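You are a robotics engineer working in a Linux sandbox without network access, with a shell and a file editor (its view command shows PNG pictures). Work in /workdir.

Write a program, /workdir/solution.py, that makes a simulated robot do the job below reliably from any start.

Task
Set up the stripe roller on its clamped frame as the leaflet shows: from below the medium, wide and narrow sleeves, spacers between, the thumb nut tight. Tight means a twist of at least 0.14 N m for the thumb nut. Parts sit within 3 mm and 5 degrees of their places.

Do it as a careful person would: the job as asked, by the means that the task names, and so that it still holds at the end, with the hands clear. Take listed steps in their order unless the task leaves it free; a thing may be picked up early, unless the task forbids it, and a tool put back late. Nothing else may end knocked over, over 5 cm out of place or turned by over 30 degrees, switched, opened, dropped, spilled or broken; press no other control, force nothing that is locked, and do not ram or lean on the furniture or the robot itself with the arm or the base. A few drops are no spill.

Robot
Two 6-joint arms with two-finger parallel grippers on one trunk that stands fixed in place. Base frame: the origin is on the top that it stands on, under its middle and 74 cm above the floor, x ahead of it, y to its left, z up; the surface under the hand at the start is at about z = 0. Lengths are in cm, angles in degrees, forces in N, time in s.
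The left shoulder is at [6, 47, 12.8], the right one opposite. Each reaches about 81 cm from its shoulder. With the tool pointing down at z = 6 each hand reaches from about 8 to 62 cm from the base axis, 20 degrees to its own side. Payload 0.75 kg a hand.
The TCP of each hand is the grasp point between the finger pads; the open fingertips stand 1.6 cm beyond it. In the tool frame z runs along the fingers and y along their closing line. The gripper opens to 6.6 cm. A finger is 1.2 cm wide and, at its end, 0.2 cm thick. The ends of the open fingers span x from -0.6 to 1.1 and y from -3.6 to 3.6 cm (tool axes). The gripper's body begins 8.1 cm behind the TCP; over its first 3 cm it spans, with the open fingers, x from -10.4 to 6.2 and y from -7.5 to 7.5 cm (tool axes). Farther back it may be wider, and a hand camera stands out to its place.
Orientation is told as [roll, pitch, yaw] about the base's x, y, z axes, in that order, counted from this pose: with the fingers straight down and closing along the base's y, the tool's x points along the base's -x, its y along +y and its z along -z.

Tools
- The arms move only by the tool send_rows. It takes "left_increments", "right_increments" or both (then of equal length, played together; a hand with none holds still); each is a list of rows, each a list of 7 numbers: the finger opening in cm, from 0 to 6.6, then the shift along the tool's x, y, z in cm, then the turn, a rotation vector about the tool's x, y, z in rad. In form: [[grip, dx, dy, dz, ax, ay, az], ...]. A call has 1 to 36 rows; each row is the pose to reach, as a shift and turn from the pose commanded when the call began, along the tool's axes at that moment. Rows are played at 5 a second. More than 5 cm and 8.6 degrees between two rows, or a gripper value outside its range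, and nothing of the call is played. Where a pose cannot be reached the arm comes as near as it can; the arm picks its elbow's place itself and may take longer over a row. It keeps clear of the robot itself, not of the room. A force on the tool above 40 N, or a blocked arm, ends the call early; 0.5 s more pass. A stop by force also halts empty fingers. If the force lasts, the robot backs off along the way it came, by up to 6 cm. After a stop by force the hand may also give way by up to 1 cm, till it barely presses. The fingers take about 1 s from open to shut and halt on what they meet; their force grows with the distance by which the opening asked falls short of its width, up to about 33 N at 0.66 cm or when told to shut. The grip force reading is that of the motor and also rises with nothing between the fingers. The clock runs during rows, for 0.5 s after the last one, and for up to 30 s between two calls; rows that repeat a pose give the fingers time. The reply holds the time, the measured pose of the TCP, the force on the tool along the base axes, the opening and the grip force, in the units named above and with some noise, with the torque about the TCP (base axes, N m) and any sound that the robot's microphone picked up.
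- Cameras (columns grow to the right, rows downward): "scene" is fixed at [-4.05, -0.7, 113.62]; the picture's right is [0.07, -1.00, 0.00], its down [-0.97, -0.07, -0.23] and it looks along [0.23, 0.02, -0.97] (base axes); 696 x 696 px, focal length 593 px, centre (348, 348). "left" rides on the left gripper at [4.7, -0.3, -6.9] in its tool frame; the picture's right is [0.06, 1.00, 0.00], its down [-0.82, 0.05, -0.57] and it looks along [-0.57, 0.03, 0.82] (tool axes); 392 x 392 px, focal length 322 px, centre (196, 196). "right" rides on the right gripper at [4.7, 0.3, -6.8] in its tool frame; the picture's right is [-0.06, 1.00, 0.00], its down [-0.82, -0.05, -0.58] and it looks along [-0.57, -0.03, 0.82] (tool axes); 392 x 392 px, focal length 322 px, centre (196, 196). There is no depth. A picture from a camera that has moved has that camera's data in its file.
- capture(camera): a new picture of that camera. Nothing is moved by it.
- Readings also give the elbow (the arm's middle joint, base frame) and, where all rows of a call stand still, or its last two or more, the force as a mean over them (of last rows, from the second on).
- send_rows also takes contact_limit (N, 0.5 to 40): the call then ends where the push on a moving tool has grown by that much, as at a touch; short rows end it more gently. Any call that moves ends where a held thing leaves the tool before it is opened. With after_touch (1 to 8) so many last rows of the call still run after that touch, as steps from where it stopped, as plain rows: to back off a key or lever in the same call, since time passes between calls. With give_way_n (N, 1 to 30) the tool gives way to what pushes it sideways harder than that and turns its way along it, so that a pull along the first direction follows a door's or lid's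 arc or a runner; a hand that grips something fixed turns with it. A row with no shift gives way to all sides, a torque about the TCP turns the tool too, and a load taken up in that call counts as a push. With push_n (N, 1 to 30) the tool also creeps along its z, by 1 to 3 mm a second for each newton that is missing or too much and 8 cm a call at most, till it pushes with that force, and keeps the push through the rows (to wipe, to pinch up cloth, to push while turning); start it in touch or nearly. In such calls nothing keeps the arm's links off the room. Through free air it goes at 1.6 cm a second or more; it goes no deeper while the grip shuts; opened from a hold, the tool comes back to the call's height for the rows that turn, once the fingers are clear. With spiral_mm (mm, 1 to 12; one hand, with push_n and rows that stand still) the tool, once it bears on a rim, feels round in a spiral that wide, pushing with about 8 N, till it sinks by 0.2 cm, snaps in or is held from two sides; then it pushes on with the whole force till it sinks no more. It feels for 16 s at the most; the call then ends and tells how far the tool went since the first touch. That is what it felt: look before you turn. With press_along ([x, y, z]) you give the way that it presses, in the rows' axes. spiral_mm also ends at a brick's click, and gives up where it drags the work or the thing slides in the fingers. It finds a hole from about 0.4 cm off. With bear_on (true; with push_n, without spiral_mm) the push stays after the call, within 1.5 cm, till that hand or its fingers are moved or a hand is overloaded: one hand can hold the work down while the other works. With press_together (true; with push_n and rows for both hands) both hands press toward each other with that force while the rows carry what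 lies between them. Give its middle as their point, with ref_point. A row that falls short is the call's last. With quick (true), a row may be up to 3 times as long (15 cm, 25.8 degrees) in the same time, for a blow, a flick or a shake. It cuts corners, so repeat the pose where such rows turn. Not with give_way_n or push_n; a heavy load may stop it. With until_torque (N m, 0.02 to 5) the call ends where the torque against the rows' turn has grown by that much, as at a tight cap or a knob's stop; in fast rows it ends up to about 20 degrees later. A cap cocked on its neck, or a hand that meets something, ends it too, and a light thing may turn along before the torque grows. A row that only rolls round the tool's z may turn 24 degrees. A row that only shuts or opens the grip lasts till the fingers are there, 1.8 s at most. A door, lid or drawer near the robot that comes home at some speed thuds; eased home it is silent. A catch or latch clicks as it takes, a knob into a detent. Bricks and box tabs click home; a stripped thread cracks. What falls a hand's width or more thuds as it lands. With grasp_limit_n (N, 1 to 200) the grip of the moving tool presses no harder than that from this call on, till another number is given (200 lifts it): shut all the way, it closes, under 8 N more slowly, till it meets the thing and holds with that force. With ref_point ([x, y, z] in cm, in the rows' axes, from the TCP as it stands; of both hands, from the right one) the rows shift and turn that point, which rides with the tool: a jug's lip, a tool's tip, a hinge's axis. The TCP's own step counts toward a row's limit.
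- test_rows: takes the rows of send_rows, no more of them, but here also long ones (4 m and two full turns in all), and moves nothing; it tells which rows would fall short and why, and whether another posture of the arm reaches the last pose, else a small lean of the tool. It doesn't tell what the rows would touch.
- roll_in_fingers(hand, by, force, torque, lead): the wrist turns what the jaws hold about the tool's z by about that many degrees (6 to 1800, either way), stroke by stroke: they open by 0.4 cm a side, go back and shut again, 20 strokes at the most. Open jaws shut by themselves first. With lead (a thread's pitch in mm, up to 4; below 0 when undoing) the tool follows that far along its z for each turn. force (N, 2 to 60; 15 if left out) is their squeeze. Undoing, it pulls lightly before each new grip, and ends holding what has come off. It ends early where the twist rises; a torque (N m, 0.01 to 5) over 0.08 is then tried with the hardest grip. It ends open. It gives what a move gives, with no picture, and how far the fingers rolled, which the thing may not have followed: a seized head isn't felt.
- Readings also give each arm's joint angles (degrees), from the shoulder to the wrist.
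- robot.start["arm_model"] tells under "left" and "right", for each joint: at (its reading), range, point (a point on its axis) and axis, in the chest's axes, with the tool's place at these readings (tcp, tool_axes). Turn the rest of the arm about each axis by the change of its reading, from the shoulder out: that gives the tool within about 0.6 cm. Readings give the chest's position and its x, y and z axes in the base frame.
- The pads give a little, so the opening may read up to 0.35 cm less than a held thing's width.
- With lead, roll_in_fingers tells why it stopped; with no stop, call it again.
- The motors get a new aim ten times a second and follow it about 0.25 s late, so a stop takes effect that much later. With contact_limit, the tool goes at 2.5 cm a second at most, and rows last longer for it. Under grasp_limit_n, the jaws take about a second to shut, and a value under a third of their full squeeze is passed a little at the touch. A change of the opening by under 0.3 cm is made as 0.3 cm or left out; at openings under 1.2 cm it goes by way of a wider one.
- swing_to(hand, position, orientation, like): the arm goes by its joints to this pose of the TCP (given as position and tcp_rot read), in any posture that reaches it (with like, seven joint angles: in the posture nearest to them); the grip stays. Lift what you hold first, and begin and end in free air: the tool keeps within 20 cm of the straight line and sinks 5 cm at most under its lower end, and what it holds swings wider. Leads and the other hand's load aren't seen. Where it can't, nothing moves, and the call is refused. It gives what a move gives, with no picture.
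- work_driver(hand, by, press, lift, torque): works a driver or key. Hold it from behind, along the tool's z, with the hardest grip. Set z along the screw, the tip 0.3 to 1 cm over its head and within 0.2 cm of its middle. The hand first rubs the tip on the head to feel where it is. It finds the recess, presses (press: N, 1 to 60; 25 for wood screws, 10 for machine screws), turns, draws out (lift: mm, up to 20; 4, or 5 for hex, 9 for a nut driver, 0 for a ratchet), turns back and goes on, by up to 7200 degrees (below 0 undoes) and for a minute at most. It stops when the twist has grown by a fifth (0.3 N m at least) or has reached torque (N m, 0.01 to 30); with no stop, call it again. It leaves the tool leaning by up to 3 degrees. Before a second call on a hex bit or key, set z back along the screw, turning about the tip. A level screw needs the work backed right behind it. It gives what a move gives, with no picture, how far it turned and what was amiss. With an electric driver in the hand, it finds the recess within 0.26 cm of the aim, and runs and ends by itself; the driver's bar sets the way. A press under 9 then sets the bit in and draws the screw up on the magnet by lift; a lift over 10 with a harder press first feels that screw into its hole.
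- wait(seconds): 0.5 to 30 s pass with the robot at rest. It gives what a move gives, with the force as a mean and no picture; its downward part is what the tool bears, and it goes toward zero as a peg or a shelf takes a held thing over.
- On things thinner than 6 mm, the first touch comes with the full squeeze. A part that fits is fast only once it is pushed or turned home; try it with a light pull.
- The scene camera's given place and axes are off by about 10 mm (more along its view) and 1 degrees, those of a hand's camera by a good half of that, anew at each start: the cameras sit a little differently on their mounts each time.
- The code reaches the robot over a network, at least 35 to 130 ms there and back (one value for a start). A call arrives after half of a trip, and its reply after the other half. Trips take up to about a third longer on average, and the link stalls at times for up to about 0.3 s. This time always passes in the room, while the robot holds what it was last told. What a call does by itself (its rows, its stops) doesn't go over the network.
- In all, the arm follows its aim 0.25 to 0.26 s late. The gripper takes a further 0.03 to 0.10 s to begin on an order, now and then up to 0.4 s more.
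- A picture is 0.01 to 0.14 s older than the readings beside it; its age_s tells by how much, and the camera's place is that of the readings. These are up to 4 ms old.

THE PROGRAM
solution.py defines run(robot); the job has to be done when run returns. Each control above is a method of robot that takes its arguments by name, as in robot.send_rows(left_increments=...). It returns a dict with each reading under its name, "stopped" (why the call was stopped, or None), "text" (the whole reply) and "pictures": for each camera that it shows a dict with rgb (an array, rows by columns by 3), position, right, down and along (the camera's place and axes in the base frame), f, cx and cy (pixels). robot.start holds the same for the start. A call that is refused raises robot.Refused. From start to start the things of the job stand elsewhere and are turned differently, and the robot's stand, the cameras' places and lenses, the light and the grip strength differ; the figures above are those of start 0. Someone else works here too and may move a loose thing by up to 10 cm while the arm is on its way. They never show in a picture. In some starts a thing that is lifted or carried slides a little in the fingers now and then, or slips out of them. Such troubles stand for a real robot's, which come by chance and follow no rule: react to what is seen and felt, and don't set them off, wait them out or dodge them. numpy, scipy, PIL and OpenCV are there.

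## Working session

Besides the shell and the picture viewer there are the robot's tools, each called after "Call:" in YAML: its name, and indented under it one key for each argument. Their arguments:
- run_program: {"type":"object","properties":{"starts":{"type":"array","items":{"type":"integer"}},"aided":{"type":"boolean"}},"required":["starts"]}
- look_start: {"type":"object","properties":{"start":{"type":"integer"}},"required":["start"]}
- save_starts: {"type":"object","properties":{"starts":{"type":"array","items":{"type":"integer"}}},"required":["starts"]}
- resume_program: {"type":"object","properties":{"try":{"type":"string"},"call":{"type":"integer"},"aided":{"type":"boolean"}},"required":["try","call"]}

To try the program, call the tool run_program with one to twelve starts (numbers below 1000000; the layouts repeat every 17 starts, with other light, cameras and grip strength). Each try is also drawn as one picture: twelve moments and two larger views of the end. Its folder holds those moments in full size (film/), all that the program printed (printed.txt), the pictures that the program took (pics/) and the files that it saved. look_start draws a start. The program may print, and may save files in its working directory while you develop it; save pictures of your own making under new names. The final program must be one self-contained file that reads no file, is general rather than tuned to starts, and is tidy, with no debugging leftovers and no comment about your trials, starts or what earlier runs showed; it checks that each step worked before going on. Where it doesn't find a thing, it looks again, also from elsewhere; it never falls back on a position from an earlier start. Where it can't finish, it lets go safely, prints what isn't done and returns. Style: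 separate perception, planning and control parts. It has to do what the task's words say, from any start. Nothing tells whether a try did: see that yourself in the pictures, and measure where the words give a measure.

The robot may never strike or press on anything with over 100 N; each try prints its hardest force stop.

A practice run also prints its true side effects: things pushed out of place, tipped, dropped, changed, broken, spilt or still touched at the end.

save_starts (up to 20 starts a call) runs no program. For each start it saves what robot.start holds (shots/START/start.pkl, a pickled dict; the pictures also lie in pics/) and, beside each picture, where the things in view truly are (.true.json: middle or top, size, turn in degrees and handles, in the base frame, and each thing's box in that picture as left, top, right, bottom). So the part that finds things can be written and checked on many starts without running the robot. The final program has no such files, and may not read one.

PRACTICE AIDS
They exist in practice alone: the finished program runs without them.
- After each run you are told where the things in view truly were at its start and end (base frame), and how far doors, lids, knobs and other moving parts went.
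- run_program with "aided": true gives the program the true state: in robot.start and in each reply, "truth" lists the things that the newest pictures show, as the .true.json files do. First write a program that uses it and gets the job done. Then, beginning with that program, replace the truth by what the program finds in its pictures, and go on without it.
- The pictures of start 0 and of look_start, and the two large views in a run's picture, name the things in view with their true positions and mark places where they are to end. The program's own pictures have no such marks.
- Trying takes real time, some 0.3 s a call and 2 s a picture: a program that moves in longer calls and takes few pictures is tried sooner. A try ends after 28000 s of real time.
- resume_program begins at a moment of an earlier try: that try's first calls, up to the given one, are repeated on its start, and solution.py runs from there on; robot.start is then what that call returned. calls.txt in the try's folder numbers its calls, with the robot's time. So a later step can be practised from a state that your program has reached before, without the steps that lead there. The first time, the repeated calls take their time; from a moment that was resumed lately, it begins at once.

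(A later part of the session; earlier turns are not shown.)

```bash
cd /workdir/dev; cat src/70_job*
```

```text
# ======================================================================== control: the job

STROKE = 165 * DEG      # the wrist turns the nut from this far one way to as far the other way
NUT_CLEAR = 4.6         # the opening at which the fingers pass round the nut
HARDEST = 200           # the grasp limit that is none
ATTEMPTS = 6
STRAYING = 13           # how far from its last place a part is readily believed to be
TIGHT = 0.22            # N m over the free running twist; 0.14 are asked for


def fused(offsets):
    """The weighted mean of (offset, covariance) pairs, and its spread in the worst level direction."""
    weights = [np.linalg.inv(covariance) for _, covariance in offsets]
    covariance = np.linalg.inv(sum(weights))
    mean = covariance @ sum(w @ offset for w, (offset, _) in zip(weights, offsets))
    return mean, float(np.sqrt(np.linalg.eigvalsh(covariance[:2, :2]).max()))


def fit_target(view, roller, fitted, part, height, held):
    """From a fit of the whole roller, a closer one of the rod or the tube that a part has to go over."""
    screens = [(part_shape(part), held)]
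    if part is ORANGE_CAP:
        shape, guess = Shape([(ROD_SECTION, None)]), Guess(roller.pose, (0.2, 0.2, 0.05), 0.1 * DEG, pivot=height * UP)
        screens.append((stack_shape(fitted), roller.pose))
    elif part is NUT:
        shape = Shape([(ROD_SECTION, None)] + stack_shape(fitted[-2:]).bodies)
        guess = Guess(roller.pose, 0.2, 0.3 * DEG, pivot=height * UP)
        screens.append((stack_shape(fitted[:-2]), roller.pose))
    elif part.entry == TUBE_TOP:
        shape, guess = stack_shape(fitted[1:]), Guess(roller.pose, (0.2, 0.2, 0.05), 1 * DEG, pivot=height * UP)
    else:
        return roller
    fit = fit_shape(view, shape, guess, screens)
    if not fit or fit.support < 0.4:
        return replace(roller, covariance=roller.covariance + np.diag([0.2, 0.2, 0, 0, 0, 0]) ** 2)
    if part is ORANGE_CAP:
        fit.covariance[3:, 3:] += (1 * DEG) ** 2 * np.eye(3)
    return fit


def offset_between(view, held, roller, height):
    """Shift and turn that bring the held part upright onto the roller's axis at a height, with covariance."""
    goal = roller.pose.place(height * UP)
    offset = np.concatenate([goal - held.pose.p, np.cross(held.pose.axis, roller.pose.axis)])
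    covariance = 2 * (held.covariance_at(held.pose.p) + roller.covariance_at(goal))
    distance = np.linalg.norm(goal - view.pose.p)
    depth = np.outer(*[unit((goal - view.pose.p) * [1, 1, 0.5])] * 2)
    covariance[:3, :3] += (0.035 * distance) ** 2 * depth + np.diag([0.02, 0.02, 0.05]) ** 2
    covariance[3:, 3:] += (0.3 * DEG) ** 2 * np.eye(3) + (1.2 * DEG) ** 2 * (np.eye(3) - depth)
    return offset, covariance


class Job:
    def __init__(self, robot):
        self.link = Link(robot)
        self.arms = {side: Arm(self.link, side) for side in ("left", "right")}
        self.linkages = [arm.linkage for arm in self.arms.values()]
        self.stand = stand_hulls(self.linkages)
        self.room = Room()
        self.scene_error = np.zeros(3)

    def other(self, arm):
        return self.arms["left" if arm.side == "right" else "right"]

    # ---- getting about

    def obstacles(self, arm):
        other = self.other(arm)
        return dict(self.room.obstacles(), other=arm_balls(other.linkage, other.tool, OPEN) + [0, 0, 0, 1.5])

    def travel(self, arm, goal, beside=None):
        space = Space(arm.linkage, self.obstacles(arm), arm.width, arm.load, beside)
        arm.move(route(space, arm.tool, goal))

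    def park(self, *arms):
        for arm in arms or self.arms.values():
            if np.linalg.norm(arm.tool.p - parked(arm.linkage).p) > 3:
                self.travel(arm, parked(arm.linkage))

    # ---- finding things

    def scene(self):
        """The scene camera's view, with the robot masked."""
        picture = self.link.picture("scene")
        hulls = [hull for arm in self.arms.values() for hull in arm_hulls(arm.linkage, arm.tool, arm.width)]
        return View(picture, camera_pose(picture).shifted(-self.scene_error)).without(hulls + self.stand)

    def survey(self, view):
        """Bring the loose parts up to date from the scene camera's view; gives those that it shows standing."""
        room, seen = self.room, {}
        view = view.without(room.hulls(), 0)
        for part, pose in room.loose.items():
            fit = stands(pose) and fit_standing(view, part, pose.p, 0.6)
            if fit:
                seen[part] = fit
                view = view.without([part_hull(part, fit.pose)], 1)
        unseen = [part for part in map(room.as_it_is, LEAFLET_ORDER) if part not in [*seen, *room.fitted]]
        for part, fit in find_parts(view, unseen).items():
            is_near = level_distance(fit.pose, room.loose.get(part, fit.pose)) < STRAYING
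            if (is_near or fit.support > 0.7) and not room.is_taken(part, fit.pose):
                seen[part] = fit
        room.loose |= {part: Pose(fit.pose.p * [1, 1, 0]) for part, fit in seen.items()}
        return list(seen)

    def look_at(self, spot, nearest, tilt, across=None):
        """A view of a place on the table by a hand's camera, that of the nearer hand if it can."""
        for arm in sorted(self.arms.values(), key=lambda arm: np.linalg.norm(arm.linkage.shoulder - spot)):
            with suppress(Trouble):
                self.park(self.other(arm))
                self.travel(arm, plan_watch(arm.linkage, arm.mount, self.obstacles(arm), spot, across, nearest, tilt))
                return arm.look().without(self.stand)
        raise Trouble("no hand can look at that place")

    def looks_over_table(self, near, tilt=-17 * DEG):
        """Views down on all of the table, beginning with some places."""
        grid = sorted(LOOKOUTS, key=lambda spot: min((np.linalg.norm(spot - place) for place in near), default=0))
        for spot in near + grid:
            with suppress(Trouble):
                yield self.look_at(spot, 34, tilt)

    def face_roller(self, arm, tilt=25 * DEG):
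        self.travel(arm, plan_watch(arm.linkage, arm.mount, self.obstacles(arm), self.room.frame.place(11 * UP),
                                    nearest=28, best_tilt=tilt))

    def sight_frame(self, arm, view, spread, screens=()):
        """Find the roller in a hand's view, and note where it is for this arm."""
        guess = Guess(arm.frame or self.room.frame, (spread, spread, 0.6), arm.tilt_doubt, 2.5 * DEG, 12 * UP)
        fit = fit_with_care(view, roller_shape(self.room.fitted), guess, screens)
        if not fit or fit.support < 0.5:
            raise Trouble(f"the {arm.side} hand's camera does not find the frame")
        arm.frame = upright(arm.learn(fit, 12, self.room.frame), 12)
        return fit.pose

    def sight_on_rod(self, arm, part):
        """Where a part is on the rod, by a hand's camera; None if it is not seen there."""
        view = arm.look()
        frame = self.sight_frame(arm, view, 0.6, [(part_shape(part), arm.frame.shifted(part.seat * UP))])
        fit = find_on_rod(view, part, roller_shape(self.room.fitted), frame)
        return fit and self.room.frame @ frame.inverse() @ fit.pose

    def find_things(self):
        """Find what the scene camera shows, with the arms as they are and with the arms out of the way."""
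        self.room = room = Room()
        frames = []
        for _ in range(2):
            view = self.scene()
            room.leaflet = room.leaflet or find_leaflet(view)
            frames.append(find_frame(view.without(Room(leaflet=room.leaflet).hulls())))
            room.frame = best_seen(frames).pose if any(frames) else None
            self.survey(view)
            self.park()

    def search_frame(self):
        fits = [None]
        for view in self.looks_over_table([np.mean(LOOKOUTS, 0)]):
            fits.append(find_frame(view, 2 * DEG))
            if fits[-1] and fits[-1].support * fits[-1].seen > 0.55:
                break
        if not any(fits):
            raise Trouble("the frame is not to be seen")
        return best_seen(fits).pose

    def get_ready(self, attempt):
        """Find the things, and bring the three cameras to agree."""
        self.find_things()
        room, by_scene = self.room, self.room.frame
        room.frame = by_scene or self.search_frame()
        for arm in self.arms.values():
            arm.frame = None
            arm.set_grip(OPEN)
            is_sure = arm.find_mount()
            self.face_roller(arm, (25, 10, 40)[attempt % 3] * DEG)
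            if not is_sure:
                arm.find_mount()
            self.sight_frame(arm, arm.look(), 1.8)
        room.frame = Pose(np.mean([arm.frame.p for arm in self.arms.values()], 0) * [1, 1, 0], room.frame.R)
        if by_scene:
            self.scene_error = self.scene_error + by_scene.p - room.frame.p
            room.shift(room.frame.p - by_scene.p)
        if room.missing:
            self.survey(self.scene())
        for part in room.missing:
            with suppress(Trouble):
                room.note(*squared_up(part, self.search_table(part, []), self.linkages))

    def search_rod(self, part):
        """Where a part is on the rod, by the hand that sees it lower; None if neither does."""
        found = []
        for arm in self.arms.values():
            with suppress(Trouble):
                self.face_roller(arm)
                found.append(self.sight_on_rod(arm, part))
        return min(filter(None, found), key=lambda pose: pose.p[2], default=None)

    def sight_stray(self, view, part, near=None):
        """Find a part in a hand's view. Known things are masked; those that look like it, where the view has them."""
        room = self.room
        view = view.without(room.hulls((POST, HANDLE, *WIRES, ROUND_THE_ROD)))
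        for other, pose in room.loose.items():
            if other is not part:
                fit = other.colour == part.colour and stands(pose) and fit_standing(view, other, pose.p, 1.0)
                view = view.without([part_hull(other, fit.pose if fit else pose)])
        fit = find_stray(view, part, room.frame, near)
        return fit if fit and not room.is_taken(part, fit.pose) else None

    def sight_closely(self, part, pose):
        """Find a part again from close by, looking at one of its ends."""
        middle, across = part.middle(pose), np.arctan2(pose.axis[0], -pose.axis[1])
        with suppress(Trouble):
            return self.sight_stray(self.look_at(middle, 19 + part.height, 0, across), part, middle)

    def search_table(self, part, near, attempt=0):
        """Where and how a part rests, by the hands' cameras: two sightings that agree, or a very clear one.

        Failing that, the best sighting will do if the part has a colour that tells it from shadows and edges.
        """
        fits, (fair, very_clear) = [], {"grey": (0.48, 0.72), "black": (0.67, 0.82)}.get(part.colour, (0.57, 0.72))
        for view in self.looks_over_table(near, (-17, -5)[attempt % 2] * DEG):
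            far = self.sight_stray(view, part)
            close = far and far.support > fair and self.sight_closely(part, far.pose)
            fits += [fit for fit in (far, close) if fit and fit.support > fair]
            for fit in fits[::-1]:
                if fit.support > very_clear and fit.seen > 0.85 or sum(agree(part, fit, other) for other in fits) > 1:
                    return fit.pose
        if not fits or part.colour not in HUES:
            raise Trouble(f"the {part.name} is not to be seen")
        return best_seen(fits).pose

    def locate(self, part, failures):
        """Find where a part is. The scene camera, or else its last place, is trusted till it has led to failures."""
        room, last = self.room, self.room.loose.get(part)
        self.park()
        trust = 2 if part in self.survey(self.scene()) else 1 if last else 0
        if failures >= trust or last and not stands(last):
            near = [pose.p * [1, 1, 0] for pose in dict.fromkeys([room.loose.get(part), last]) if pose]
            pose = part in LEAFLET_ORDER and self.search_rod(part) or self.search_table(part, near, max(0, failures - 1))
            room.note(*squared_up(part, pose, self.linkages))
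            self.park()

    # ---- taking a part

    def check_identity(self, part, view, guess, score):
        """Make sure from close by that a sleeve is not one of the others."""
        loose = self.room.loose
        for other in [other for other in loose if other is not part and other.colour == part.colour]:
            fit = fit_shape(view, part_shape(other), guess)
            if fit and fit.support > 0.6 and fit.score > score + 0.08:
                loose[part], loose[other] = loose[other], loose[part]
                raise Trouble(f"what was taken for the {part.name} is the {other.name}")

    def check_way_up(self, part, view, fit):
        pose = fit and part in TWINS and seen_overturned(view, part, fit, 0.025)
        if pose:
            self.room.note(*squared_up(part, brought_to_rest(part, pose, view.pose.p, self.room.frame), self.linkages))
            raise Trouble(f"what was taken for the {part.name} is the {part.twin.name}")

    def sight_part(self, arm, part, pose, spread):
        """Where a part is, by the hand's camera. One that stands on the table also shows how the arm is off."""
        view, known = arm.look(), self.room.loose[part]
        pivot, tilt = part.grip_height * UP, arm.tilt_doubt + (0 if stands(known) else 3 * DEG)
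        guess = Guess(Pose(pose.place(pivot) - known.R @ pivot, known.R),
                      (spread, spread, min(spread, 0.6 if stands(known) else 1.3)), tilt, pivot=pivot)
        fit = fit_shape(view, part_shape(part), guess, [(roller_shape(self.room.fitted), arm.frame)])
        if spread > 1:
            self.check_identity(part, view, guess, fit.score if fit else 0)
            if not self.room.is_at_rod(known):
                self.check_way_up(part, view, fit)
        if not is_clear(fit):
            raise Trouble(f"the {part.name} is not where it was")
        if not stands(known):
            return upright(fit.pose, part.grip_height) if is_upright(known) else fit.pose
        pose = Pose(upright(arm.learn(fit, part.grip_height), part.grip_height).p)
        self.room.loose[part] = Pose(pose.p * [1, 1, 0])
        return pose

    def sight_load(self, arm, view):
        """Fit the held part in its own hand's view."""
        part, _ = arm.load
        fits = [fit_shape(view, part_shape(part), Guess(arm.held, 0.3, 3 * DEG, pivot=part.grip_height * UP))]
        if not fits[0] or fits[0].support < 0.8:
            guess = Guess(arm.held, (0.5, 0.5, 0.7), 7 * DEG, pivot=part.grip_height * UP)
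            fits.append(fit_shape(view, part_shape(part), guess, count=8, budget=100000))
        fit = max(filter(None, fits), key=lambda fit: fit.score + 0.08 * (fit is fits[0]), default=None)
        if not is_clear(fit):
            raise Trouble(f"the {part.name} does not sit in the fingers as it should")
< truncated lines 286-318 >
...n(self, arm, place, azimuth, tilt=None):
        """Stand the held part on a place or, with a tilt for the hand, let go of it there as it then leans."""
        part = arm.load[0]
        self.travel(arm, arm.holding(place, azimuth, tilt).shifted(5 * UP))
        with suppress(Trouble):
            self.sight_load(arm, arm.look())
        arm.lower(arm.settle(arm.holding(place, azimuth, tilt).shifted(1.2 * UP), 0.3, 0.3), 1.65, 0.3)
        if angle_between(arm.held.axis, UP) > 10 * DEG:
            return self.let_go(arm, OPEN)
        self.let_go(arm, part.release)
        self.room.loose[part] = Pose(place)

    def let_go(self, arm, opening):
        self.room.loose[arm.load[0]] = arm.held
        arm.set_grip(opening)
        arm.load = None
        arm.move(line(arm.tool, backed(arm.tool, 7), 1.2))

    # ---- putting a part on the rod

    def watch(self, arm, azimuth, height, across):
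        """Set the other hand's camera on the roller, clear of where this arm is going to work."""
        part, watcher, frame = arm.load[0], self.other(arm), self.room.frame
        tools = [arm.holding(frame.place(h * UP), azimuth) for h in (height + 4, height, part.seat)]
        if part is NUT:
            tools += [tools[1] @ Pose(R=about_z(angle)) for angle in np.arange(1, 8) * 45 * DEG]
        sweep = np.vstack([arm_balls(arm.linkage, tool, OPEN) for tool in tools])
        obstacles = dict(self.room.obstacles(), other=sweep + [0, 0, 0, 1.5])
        point = frame.place((max(height, 8) - 0.5) * UP)
        self.travel(watcher, plan_watch(watcher.linkage, watcher.mount, obstacles, point, across))

    def offset_by_watcher(self, arm, height, spread):
        """The held part's offset by the other hand's camera, in a list that is empty if it does not see enough."""
        part, watcher = arm.load[0], self.other(arm)
        shape, roller = part_shape(part), roller_shape(self.room.fitted)
        pivot = min(height, ROD_TIP) * UP
        view = watcher.look()
        across = Pose(watcher.frame.p - arm.frame.p)
        guess = Guess(watcher.frame, spread, watcher.tilt_doubt, 1.5 * DEG, pivot)
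        stack = fit_shape(view.without(finger_hulls(across @ arm.tool, arm.width), 6), roller, guess,
                          [(shape, across @ arm.held)])
        if not stack or stack.support < 0.45:
            return []
        across = Pose(stack.pivot - arm.frame.place(pivot))
        view = view.without(finger_hulls(across @ arm.tool, arm.width), 4)
        held = fit_shape(view, shape, Guess(across @ arm.held, 0.45, 1.5 * DEG), [(roller, stack.pose)])
        if not is_clear(held):
            return []
        watcher.frame = upright(watcher.learn(stack, pivot[2]), pivot[2])
        return [offset_between(view, held, fit_target(view, stack, self.room.fitted, part, height, held.pose), height)]

    def offset_by_holder(self, arm, height):
        """The same by the holding hand's camera."""
        part, view = arm.load[0], arm.look()
        held = self.sight_load(arm, view)
        if part is TUBE:
            return []
        guess = Guess(arm.frame, 0.4, 0.8 * DEG, 1.5 * DEG, min(height, ROD_TIP) * UP)
        stack = fit_shape(view, roller_shape(self.room.fitted), guess, [(part_shape(part), held.pose)])
        if not stack or stack.support < 0.5:
            return []
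        return [offset_between(view, held, fit_target(view, stack, self.room.fitted, part, height, held.pose), height)]

    def measure(self, arm, height, tolerance=np.inf):
        """Shift and turn that the held part needs to be on the roller's axis at a height, by both hands' cameras."""
        offsets = self.offset_by_holder(arm, height) + self.offset_by_watcher(arm, height, 0.4)
        if not offsets or fused(offsets)[1] > tolerance:
            self.watch(arm, arm.azimuth, height, self.other(arm).azimuth)
            offsets += self.offset_by_watcher(arm, height, 0.7)
        if not offsets:
            raise Trouble(f"neither hand sees the {arm.load[0].name} at the roller")
        offset = fused(offsets)[0]
        arm.frame = Pose(arm.held.p + offset[:3] - height * UP, arm.frame.R)
        return offset

    def line_up(self, arm, height, tolerance):
        """Bring the held part onto the roller's axis at a height; gives the tool's pose for that."""
        for _ in range(5):
            offset = self.measure(arm, height, 1.6 * tolerance)
            goal = arm.tool.turned(turn(offset[3:]), arm.held.p).shifted(offset[:3])
            near = np.linalg.norm(offset[:3] * [1, 1, 0.3]) < 4 * tolerance and np.linalg.norm(offset[3:]) < 2 * DEG
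            goal = arm.settle(goal, tolerance, min(0.4, 2.5 * tolerance))
            if near:
                return goal
        raise Trouble(f"the {arm.load[0].name} could not be lined up")

    def bring_over(self, arm, azimuth):
        """Carry the held part to a little over what it has to fit."""
        part = arm.load[0]
        goal = arm.holding(arm.frame.place((ROD_TIP + 1.4) * UP), azimuth)
        self.travel(arm, goal.shifted((0.8 if part is NUT else 1.5) * UP))
        self.watch(arm, azimuth, ROD_TIP - 0.7, azimuth)
        self.sight_frame(self.other(arm), self.other(arm).look(), 0.7)
        arm.settle(goal, 0.3, 0.4)
        goal = self.line_up(arm, ROD_TIP + 1, 0.2)
        if part.entry < ROD_TIP and not arm.lower(goal, ROD_TIP + 0.3 - part.entry, 3):
            raise Trouble(f"the {part.name} did not pass over the rod")
        if part is TUBE:
            self.watch(arm, azimuth, part.entry, azimuth)
            self.offset_by_watcher(arm, part.entry, 0.7)

    def enter(self, arm):
        """Get the held part started on what it has to fit; gives the tool's pose and the part's height then."""
        part = arm.load[0]
        for _ in range(5):
            goal = self.line_up(arm, part.entry + 0.35, 0.08)
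            if arm.lower(goal, 1.1, 0.28):
                miss = self.measure(arm, part.entry - 0.75)
                if miss[2] > -0.35 and np.hypot(*miss[:2]) < 0.8:
                    return goal.shifted((miss[2] - 1.1) * UP), part.entry - 0.75
            arm.settle(goal.shifted(0.2 * UP), 0.3, 0.25)
        raise Trouble(f"the {part.name} does not go on")

    def put_on(self, arm, azimuth):
        part, frame = arm.load[0], self.room.frame
        self.bring_over(arm, azimuth)
        goal, height = self.enter(arm)
        space = Space(arm.linkage, self.room.obstacles(), part.release, beside="roller")
        lowest = lowest_release(space, part.seat, lambda h: arm.tool.shifted(frame.place(h * UP) - arm.held.p))
        arm.lower(goal, max(0.01, height - lowest - 0.1), 0.5 if part is ORANGE_CAP else 1.5)
        self.let_go(arm, part.release)
        self.check_seat(arm, part)

    def check_seat(self, arm, part):
        room = self.room
        room.loose[part] = room.frame.shifted(part.seat * UP)
        self.travel(arm, plan_watch(arm.linkage, arm.mount, self.obstacles(arm),
                                    room.frame.place(max(part.seat, 9) * UP)))
        pose = self.sight_on_rod(arm, part)
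        if not pose or abs(pose.p[2] - part.seat) > (0.25 if part is NUT else SEATED):
            raise Trouble(f"the {part.name} is not on its seat")
        room.note_fitted(part)

    # ---- screwing the nut down

    def nut_holds(self, arm):
        """Pull lightly at the gripped nut, and tell whether the thread holds it."""
        low = arm.tool
        arm.move(line(low, low.shifted(0.9 * UP), 0.3), free=False)
        if arm.tool.p[2] - low.p[2] > 0.3:
            return False
        arm.move([arm.tool.shifted(-0.05 * UP)], free=False)
        return True

    def start_thread(self, arm):
        """Set the nut on the rod's tip and turn it, till it holds against a pull."""
        start = arm.spin_angle
        for _ in range(4):
            goal = self.line_up(arm, ROD_TIP + 0.5, 0.08)
            arm.lower(goal, 1.1, 0.28)
            is_free = not arm.spin(STROKE, 12 * DEG, until_torque=0.15)
            low = arm.tool
            if is_free and self.nut_holds(arm):
                return
            arm.settle(low.shifted(1.2 * UP), 0.3, 0.3)
            arm.spin(start)
        raise Trouble("the thumb nut does not take the thread")

    def regrip_nut(self, arm, lean, spin, force):
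        """Let go of the nut, turn the wrist back and take the nut anew, on the wrist's axis."""
        arm.relax()
        arm.set_grip(NUT_CLEAR)
        arm.spin(spin)
        middle, wanted = NUT.grip_height * UP, FINGERTIP * UP
        place = arm.tool.place(wanted)
        for _ in range(6):
            tips = arm.tool.place(wanted)
            fit = fit_shape(arm.look(), part_shape(NUT), Guess(Pose(place - middle), 0.5, 2 * DEG, pivot=middle))
            if not is_clear(fit):
                break
            place = fit.pivot
            if np.hypot(*(place - tips)[:2]) < 0.3 and -0.3 < tips[2] - place[2] < 0.3:
                arm.set_grip(0.0, grasp_limit_n=force)
                if arm.grips(NUT):
                    return fit.pose
                break
            arm.settle(arm.tool.turned(turn_onto(arm.tool.axis, lean), tips).shifted(place - tips), 0.15, 0.18, tries=4)
            arm.relax()
        raise Trouble("the fingers do not get hold of the thumb nut on the rod")

    def tighten(self, arm, lean, free_twist):
        """Turn the nut on in small steps with the hardest grip, and tell whether it came tight."""
        self.regrip_nut(arm, lean, -STROKE / 2, HARDEST)
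        width = arm.width
        for _ in range(14):
            stopped = arm.spin(arm.spin_angle + 3 * DEG)
            if arm.twist > free_twist + TIGHT:
                return True
            if stopped or arm.width < width - 0.1:
                break
        return False

    def screw_down(self, arm, lean):
        """Run the nut down stroke by stroke, and tighten it."""
        free_twists, arm.load = [0.06], None
        self.room.loose[NUT] = self.room.frame.shifted((NUT.seat + 0.3) * UP)
        for _ in range(14):
            self.regrip_nut(arm, lean, -STROKE, 15)
            if not arm.spin(STROKE, 14 * DEG, until_torque=0.08):
                free_twists.append(arm.twist)
            elif self.tighten(arm, lean, np.median(free_twists)):
                arm.relax()
                arm.set_grip(NUT_CLEAR)
                arm.spin(0.0)
                arm.move(line(arm.tool, backed(arm.tool, 3.5), 1.2))
                return
        raise Trouble("the thumb nut does not come tight")

    def screw_on(self, arm, azimuth):
        self.bring_over(arm, azimuth)
        lean = arm.tool.axis
        self.start_thread(arm)
        self.screw_down(arm, lean)
        self.check_seat(self.other(arm), NUT)

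    def go_on_screwing(self, arm, azimuth, tilt):
        """Take the nut where it is on the rod, and screw it down from there."""
        pose = Pose(arm.frame.place(self.room.loose[NUT].p * UP))
        goal = grasp(NUT, pose, azimuth, tilt)
        arm.grip = NUT_CLEAR
        self.travel(arm, backed(goal, 2.5), beside=NUT)
        pose = self.sight_part(arm, NUT, pose, 0.8)
        arm.settle(grasp(NUT, Pose(pose.p), azimuth, tilt), 0.2, 0.25)
        pose = self.regrip_nut(arm, goal.axis, arm.spin_angle, HARDEST)
        in_hand = arm.tool.inverse() @ pose
        if self.nut_holds(arm):
            self.screw_down(arm, goal.axis)
            self.check_seat(self.other(arm), NUT)
        else:
            arm.load = NUT, in_hand
            del self.room.loose[NUT]
            self.screw_on(arm, azimuth)

    # ---- the whole job

    def set_aside(self, arm):
        """Lift the held part clear and set it on the table, upright if the hand's tilt allows it."""
        part = arm.load[0]
        self.lift(arm)
        self.park(self.other(arm))
        tilt = None if part is TUBE or -48 * DEG < arm.tilt < 62 * DEG else np.sign(arm.tilt) * 45 * DEG
        best = plan_setting_down(arm.linkage, self.obstacles(arm), lambda *at: arm.holding(*at, tilt))
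        if not best:
            raise Trouble(f"there is no place to set the {part.name} down")
        self.put_down(arm, *best[1], tilt)

    def clear_hand(self, arm):
        """Stand what the hand holds on the table; failing that, open the fingers and back them off."""
        for _ in range(2):
            if arm.load and arm.grips(arm.load[0]):
                with suppress(*SETBACKS):
                    return self.set_aside(arm)
        if arm.load:
            self.room.loose[arm.load[0]], arm.load = arm.held, None
        arm.set_grip(min(OPEN, max(arm.width + 1.5, NUT_CLEAR)))
        if arm.tool.p[2] < ROD_TIP + 2:
            arm.follow(line(arm.tool, backed(arm.tool, 4), 1.2))

    def carry_out(self, part, plan):
        arm = self.arms[plan.side]
        try:
            if part is NUT and self.room.is_at_rod(self.room.loose[NUT]):
                return self.go_on_screwing(arm, plan.put_azimuth, plan.tilt)
            self.pick(arm, part, plan.pick_azimuth, plan.tilt)
            if plan.place is not None:
                return self.put_down(arm, plan.place, plan.put_azimuth, plan.tipping)
            return (self.screw_on if part is NUT else self.put_on)(arm, plan.put_azimuth)
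        except SETBACKS:
            self.clear_hand(arm)
            raise

    def fit(self, part, failed, attempt):
        """Bring a part from wherever it is to its seat; plans that fail are added to a list."""
        room = self.room
        for relays in range(5):
            self.locate(room.as_it_is(part), 0 if relays else attempt)
            pose = room.loose[room.as_it_is(part)]
            if part is not NUT and room.is_at_rod(pose) and pose.p[2] < part.seat + SEATED:
                return room.note_fitted(part)
            failed.append(plan_next(self.arms, room, part, failed, choosy=not relays))
            self.carry_out(room.as_it_is(part), failed[-1])
            failed.pop()
            if part in room.fitted:
                return
        raise Trouble(f"the {part.name} cannot be brought to the rod")

    def run(self):
        persist(self.get_ready)
        for part in LEAFLET_ORDER:
            persist(self.fit, part, [])


def persist(step, *arguments):
    """Try a step several times; it is told the number of the attempt."""
    for attempt in range(ATTEMPTS - 1):
        try:
            return step(*arguments, attempt)
        except SETBACKS as trouble:
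            print("Trying again:", trouble)
    return step(*arguments, ATTEMPTS - 1)


def run(robot):
    job = Job(robot)
    try:
        job.run()
        print("Done: all parts are on the rod and the thumb nut is tight.")
    except SETBACKS as trouble:
        missing = ", ".join(part.name for part in LEAFLET_ORDER if part not in job.room.fitted)
        print(f"Not done: {trouble}. Still to be fitted: {missing}.")
    for arm in job.arms.values():
        with suppress(Trouble):
            job.park(arm)
```

```bash
cd /workdir/dev; sed -n 280,322p src/70_job.py; cat src/40_survey.py
```

```text
        if not fits[0] or fits[0].support < 0.8:
            guess = Guess(arm.held, (0.5, 0.5, 0.7), 7 * DEG, pivot=part.grip_height * UP)
            fits.append(fit_shape(view, part_shape(part), guess, count=8, budget=100000))
        fit = max(filter(None, fits), key=lambda fit: fit.score + 0.08 * (fit is fits[0]), default=None)
        if not is_clear(fit):
            raise Trouble(f"the {part.name} does not sit in the fingers as it should")
        arm.load = part, arm.tool.inverse() @ fit.pose
        return fit

    def pick(self, arm, part, azimuth, tilt):
        pose = self.room.loose[part]
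        arm.grip = part.opening
        self.travel(arm, backed(grasp(part, pose, azimuth, tilt), STANDOFF))
        pose = self.sight_part(arm, part, pose, 1.3)
        arm.settle(backed(grasp(part, pose, azimuth, tilt), 3.5), 0.3, 0.5)
        pose = self.sight_part(arm, part, pose, 0.4)
        arm.settle(grasp(part, pose, azimuth, tilt), 0.15, 0.2)
        pose = self.sight_part(arm, part, pose, 0.2)
        goal = grasp(part, pose, azimuth, tilt)
        if np.linalg.norm(goal.p - arm.tool.p) > 0.18:
            arm.settle(goal, 0.12, 0.15)
        in_hand = arm.tool.inverse() @ pose
        arm.set_grip(0.0, grasp_limit_n=HARDEST)
        if not arm.grips(part):
            raise Trouble(f"the fingers did not close on the {part.name}")
        arm.load = part, in_hand
        del self.room.loose[part]
        self.lift(arm)
        self.sight_load(arm, arm.look())

    def lift(self, arm):
        """Lift the held part straight up, off the table or off the rod."""
        rise = max(0.5, ROD_TIP + 1.5 - arm.held.p[2]) if self.room.is_at_rod(arm.held) else 3
        goal = arm.tool.shifted(rise * UP)
        arm.move(line(arm.tool, goal, 0.8))
        if arm.miss(goal)[2] < -max(1.3, 0.2 * rise) and arm.reading("force")[2] < -PRESSING:
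            raise Trouble(f"the {arm.load[0].name} does not come up")

    def put_down(self, arm, place, azimuth, tilt=None):
        """Stand the held part on a place or, with a tilt for the hand, let go of it there as it then leans."""
        part = arm.load[0]
        self.travel(arm, arm.holding(place, azimuth, tilt).shifted(5 * UP))
        with suppress(Trouble):
# ======================================================================== perception: the table

TABLE = ((-10.0, -56.0), (68.0, 56.0))


class TableMap:
    """A view redrawn from straight above, on level planes over the table. A search may be kept near a place."""

    def __init__(self, view, step, near=None):
        self.view, self.step = view, step
        x, y = (np.arange(low, high, step) for low, high in zip(*TABLE))
        self.points = np.dstack([*np.meshgrid(x, y, indexing="ij"), np.zeros((len(x), len(y)))])
        self.malus = 0 if near is None else 9 * (np.linalg.norm((self.points - near)[..., :2], axis=2) > 3)
        self._pixels = {}

    def level(self, image, height):
        if height not in self._pixels:
            self._pixels[height] = self.view.project(self.points + height * UP)
        return lookup(image, self._pixels[height])

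    def offsets(self, reach):
        steps = np.arange(-int(reach / self.step), int(reach / self.step) + 1) * self.step
        return np.dstack([*np.meshgrid(steps, steps, indexing="ij"), np.zeros((len(steps),) * 2)])

    def share(self, colour, height, region, hidden=0.0):
        """How much of a region round each place has the colour; masked pixels count as `hidden`."""
        suits = self.level(np.where(self.view.clear, self.view.colour(colour), np.float32(hidden)), height)
        return cv2.filter2D(suits, -1, np.float32(region / region.sum()))

    def circle(self, radius, height):
        """How much of a circle round each place lies on edges."""
        edges = edge_directions(self.level(self.view.channels, height))
        edges *= self.level(self.view.clear, height)[..., None]
        x, y, _ = np.moveaxis(self.offsets(radius + 0.5), 2, 0)
        band, angle = np.exp(-((np.hypot(x, y) - radius) / self.step) ** 2), 2 * np.arctan2(x, y)
        return sum(cv2.filter2D(edges[..., k], -1, np.float32(band * wave(angle) / band.sum()))
                   for k, wave in enumerate((np.cos, np.sin)))

    def peaks(self, score, count, apart):
        places, score = [], score - self.malus
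        for _ in range(count):
            places.append(self.points.reshape(-1, 3)[score.argmax()])
            score = np.where(np.linalg.norm(self.points - places[-1], axis=2) < apart, -9, score)
        return places


def likely_places(table, part, count):
    """Places on the table where the upper faces of an upright part may show."""
    distance = np.linalg.norm(table.offsets(part.radius + 1), axis=2)
    rims, faces = [], []
    for (outer, height), (inner, other) in zip(part.section, np.roll(part.section, -1, 0)):
        if abs(height - other) < 1e-6 and outer > inner:
            rims += [table.circle(r, height) for r in (outer + 0.1, inner - 0.1) if r > 0.5]
            faces.append(table.share(part.colour, height, (distance <= outer) & (distance >= inner)))
    score = np.mean(rims, 0) + np.mean(faces, 0) * (0.3 if part.colour == "grey" else 0.7)
    if part.colour == "black":
        score -= 0.7 * table.share("black", 0.0, abs(distance - part.radius - 0.8) < 0.2)
    return table.peaks(score, count, 2.5)


def cylinder_hull(pose, radius, low, high):
    rim = radius * np.array([heading(a) for a in np.arange(12) * np.pi / 6])
    return pose.place(np.vstack([rim + low * UP, rim + high * UP]))


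def part_hull(part, pose):
    return cylinder_hull(pose, part.radius, 0, part.height)


def is_good(fit, part):
    """Whether a fit shows the part. The grey cap has the table's colour and only faint edges."""
    least = {"grey": (0.4, 0.6), "white": (0.55, 0.15), "black": (0.5, 0.45)}
    least_support, least_colour = least.get(part.colour, (0.4, 0.15 if fit and fit.support > 0.7 else 0.4))
    return bool(fit) and fit.support > least_support and fit.colour > least_colour


def is_clear(fit):
    """Whether a fit from close by, where sheen and shade change the colours, shows its shape."""
    return bool(fit) and fit.support > (0.45 if fit.colour > 0.1 else 0.7)


def fit_standing(view, part, place, spread=0.4):
    fit = fit_shape(view, part_shape(part), Guess(Pose(place), (spread, spread, 0.2), 1 * DEG), count=2, budget=1500)
    return fit if is_good(fit, part) else None


def find_parts(view, parts):
    """Fits of those of the parts that stand upright in the view. Parts of one colour are shared out together."""
    found = {}
    for colour in ("yellow", "orange", "blue", "green", "white", "black", "grey"):
        alike = [part for part in parts if part.colour == colour]
        if not alike:
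            continue
        places = likely_places(TableMap(view, 0.2), alike[0], len(alike) + 3)
        tops = [view.project(place + alike[0].height * UP) for place in places]
        fits = [[fit_standing(view, part, view.on_level(top, part.height) * [1, 1, 0]) for top in tops]
                for part in alike]
        least = 0.48 if colour == "grey" else 0.62
        fits = [[None] + [fit for fit in row if fit and fit.support > least and fit.seen > 0.3] for row in fits]
        choices = [{part: fit for part, fit in zip(alike, choice) if fit} for choice in product(*fits)]
        choices = [choice for choice in choices
                   if all(level_distance(a.pose, b.pose) > 4.5 for a, b in combinations(choice.values(), 2))]
        found |= max(choices, key=lambda choice: sum(fit.score for fit in choice.values()))
        view = view.without([part_hull(part, fit.pose) for part, fit in found.items()], 1)
    return found


def resting(part, place, axis):
    """The pose of a part with its axis along a direction, its middle over a place and its lowest point as high."""
    radii, heights = (part.section - [0, part.height / 2]).T
    rise = (radii * np.hypot(*axis[:2]) - heights * axis[2]).max()
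    return Pose(place + rise * UP - part.height / 2 * axis, turn_onto(UP, axis))


def brought_to_rest(part, pose, eye, frame):
    """A part's pose moved along the line of sight till the part lies on the table, or on the frame's board."""
    middle = part.middle(pose)
    sight, rise = middle - eye, part.middle(resting(part, 0 * UP, pose.axis))[2]
    on_table, on_board = (sight * (level + rise - middle[2]) / sight[2] for level in (0, BOARD[1][2]))
    downhill = unit(pose.axis * [1, 1, 0]) * (part.radius * abs(pose.axis[2]) - part.height / 2) * np.sign(pose.axis[2])
    lowest = middle + on_board + (downhill if 0.1 < abs(pose.axis[2]) < 0.98 else 0)
    low, high = np.array(BOARD)[:, :2]
    is_on_board = ((low < frame.local(lowest)[:2]) & (frame.local(lowest)[:2] < high)).all()
    return pose.shifted(on_board if is_on_board else on_table)


def agree(part, one, other):
    """Whether two fits have a part in the same place and, either way up, along the same line."""
    a, b = one.pose, other.pose
    return np.linalg.norm(part.middle(a) - part.middle(b)) < 2 and abs(a.axis @ b.axis) > np.cos(15 * DEG)


def darkest_spot(view, pose, level):
    """How much darker than its surroundings a small spot near the middle of a part's end face is."""
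    around, steps = np.array([heading(a) for a in np.arange(12) * np.pi / 6]), np.linspace(-0.4, 0.4, 9)
    centres = np.array([[[x, y, level]] for x, y in product(steps, steps)])
    spot, ring = (lookup(view.channels, view.project(pose.place(centres + r * around)))[..., 0] for r in (0.12, 0.62))
    return (np.sort(ring, 1)[:, 2] - spot.mean(1)).max()


def seen_overturned(view, part, fit, margin):
    """The part's pose if the view shows it the other way up than a fit has it; else None.

    A cap tells by which outline fits better, by a margin. The nut has its hole on one side only.
    """
    pose = fit.pose
    if NUT in (part, part.twin):
        eye = pose.local(view.pose.p)
        level = part.height * (eye[2] > 0)
        dark = darkest_spot(view, pose, level)
        is_wrong = dark < 0.4 if (part is NUT) == (level == 0) else dark > 0.9
        return part.overturned(pose) if is_wrong and is_clear(fit) and abs(unit(eye - level * UP)[2]) > 0.35 else None
    waist = part.waist * UP
    same, other = (fit_shape(view, part_shape(part), Guess(way, 0.25, 2 * DEG, pivot=waist), budget=4000)
                   for way in (pose, pose @ Pose(2 * waist, about_y(np.pi))))
    if not same or not is_clear(other):
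        return None
    chance = 0.26 * max(same.support, other.support)
    gain = other.length * (other.support - chance) - same.length * (same.support - chance)
    return other.pose if gain > margin * min(same.length, other.length) else None


def find_stray(view, part, frame, near=None):
    """The best fit of a part that may rest any way up, or None."""
    table, middle = TableMap(view, 0.3, near), part.height / 2 * UP
    offsets = table.offsets(part.height / 2 + part.radius + 2)

    def blob(axis):
        along, across, _ = np.abs(np.moveaxis(offsets @ about_z(np.arctan2(axis[1], axis[0])), 2, 0))
        length = part.height / 2 * np.hypot(*axis[:2]) + part.radius * abs(axis[2])
        outside = np.maximum(along - length, across - part.radius)
        level = part.middle(resting(part, 0 * UP, axis))[2]
        inner = table.share(part.colour, level, outside < 0)
        return table.peaks(inner - table.share(part.colour, level, abs(outside - 1.3) < 0.4, 0.6), 1, 0)[0]

    def fit_at(place, axis, tilt):
        pose = brought_to_rest(part, resting(part, place, axis), view.pose.p, frame)
        return fit_shape(view, part_shape(part), Guess(pose, 0.5, tilt, pivot=middle), count=2, budget=4000)

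    leans = {90: 24} if part is TUBE else {25: 6, 50: 10, 90: 16, 135: 10}
    axes = [about_z(2 * np.pi * k / n) @ about_y(lean * DEG) @ UP for lean, n in leans.items() for k in range(n)]
    rings = likely_places(table, part, 3)
    ways_up = [UP] + [about_y(179.9 * DEG) @ UP] * (part in TWINS)
    standing = [fit_at(place, axis, 2.5 * DEG) for place, axis in product(rings, ways_up)]
    fallen = [fit_at(rings[0] if part.colour == "grey" else blob(axis), axis, 6 * DEG)
              for axis in axes if part in TWINS or axis @ [0, 0.01, 1] > -1e-9]
    fits = [fit for fit in standing + fallen if is_good(fit, part) and fit.seen > 0.6]
    if not fits:
        return None
    fit = max(fits, key=lambda fit: fit.support + 0.4 * fit.colour + 0.04 * (abs(fit.pose.axis[2]) > 0.99))
    pose = part in TWINS and seen_overturned(view, part, fit, 0) or fit.pose
    return replace(fit, pose=brought_to_rest(part, pose, view.pose.p, frame))


def find_on_rod(view, part, roller, pose):
    """The best fit of a part on the rod of a roller at a pose: on its seat, above it, or caught askew. Or None."""
    middle = part.height / 2 * UP
    guesses = [Guess(pose @ Pose((part.seat + 0.4) * UP), (0.1, 0.1, 0.33), 1 * DEG)]
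    for height in np.arange(part.entry + 0.3, part.seat, -1.8):
        guesses.append(Guess(pose @ Pose(height * UP), 0.4, 6 * DEG))
    for side in map(heading, np.arange(8 if part.entry == TUBE_TOP else 0) * np.pi / 4):
        askew = Pose(TUBE_TOP * UP + 0.6 * side + 0.3 * middle, turn(28 * DEG * np.cross(UP, side)))
        guesses.append(Guess(pose @ askew @ Pose(-middle), 0.4, 5 * DEG, pivot=middle))
    fits = [fit_shape(view, part_shape(part), guess, [(roller, pose)], budget=10000) for guess in guesses]
    fit = max(filter(None, fits), key=lambda fit: fit.score + 0.05 * (fit is fits[0]), default=None)
    if not is_clear(fit) or fit.support < 0.55 or fit.seen < 0.5:
        return None
    foot, sight = pose.local(fit.pose.p), (fit.pose.p - view.pose.p) @ pose.R
    if foot[2] < part.seat - SEATED or np.hypot(*foot[:2]) > 1.3:
        return None
    if part.entry < ROD_TIP:
        return fit
    depth_error = sight * (foot[:2] @ sight[:2]) / (sight[:2] @ sight[:2])     # the rod centres a narrow bore
    return replace(fit, pose=fit.pose.shifted(-pose.R @ depth_error))


def find_frame(view, tilt=0.5 * DEG):
    """Fit of the frame in a view whose upright may be off by some tilt, or None."""
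    table, best = TableMap(view, 0.5), (-1, None)
    offsets = table.offsets(26)
    for yaw in np.arange(0, 360, 6) * DEG:
        own = offsets @ about_z(yaw)

        def over(box, rim=0.0):
            return ((own[..., :2] > np.array(box[0][:2]) - rim) & (own[..., :2] < np.array(box[1][:2]) + rim)).all(2)

        score = (table.share("wood", BOARD[1][2], over(BOARD))
                 + 0.7 * table.share("red", HANDLE[1][2] - 1, over(HANDLE))
                 - table.share("wood", BOARD[1][2], over(BOARD, 2.5) & ~over(BOARD, 0.5)))
        best = max(best, (score.max(), Pose(table.peaks(score, 1, 0)[0], about_z(yaw))), key=lambda pair: pair[0])
    guess = Guess(best[1], (0.8, 1.0, 23 * tilt), tilt, 3 * DEG, (0, -9, 0))
    fit = fit_with_care(view, roller_shape([]), guess)
    return replace(fit, pose=upright(fit.pose)) if fit and fit.support > 0.4 and fit.colour > 0.4 else None


def find_leaflet(view):
    """Pose of the leaflet, whose page faces the robot, or None."""
    page, rated = leaflet_page(), []
    inside = spread(page, 10)
    outside = np.array([a + (b - a) * s for a, b in loop(page + 2 * unit(page - page.mean(0)) * [1.6, 1, 1.6])
                        for s in np.arange(12) / 12])
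    places = TableMap(view, 1.5).points.reshape(-1, 1, 3)
    printed = cv2.GaussianBlur(view.colour("print") * view.clear, (0, 0), 3)
    for yaw in np.arange(-40, 41, 5) * DEG:
        def share(points):
            uv = view.project(places + points @ about_z(yaw).T)
            return lookup(printed, uv).sum(1) / np.maximum(lookup(view.clear, uv).sum(1), 0.7 * len(points))

        score = share(inside) - share(outside)
        rated.append((score.max(), Pose(places[score.argmax(), 0], about_z(yaw))))
    shape = Shape(lines=loop(page), patches=[(inside, "print")])
    fit = best_fit(fit_shape(view, shape, Guess(pose, (1.8, 1.8, 0.4), 0.7 * DEG, 3 * DEG), budget=10000)
                   for score, pose in sorted(rated, key=lambda pair: -pair[0])[:4] if score > 0.1)
    return fit.pose if fit and fit.support > 0.4 else None
```

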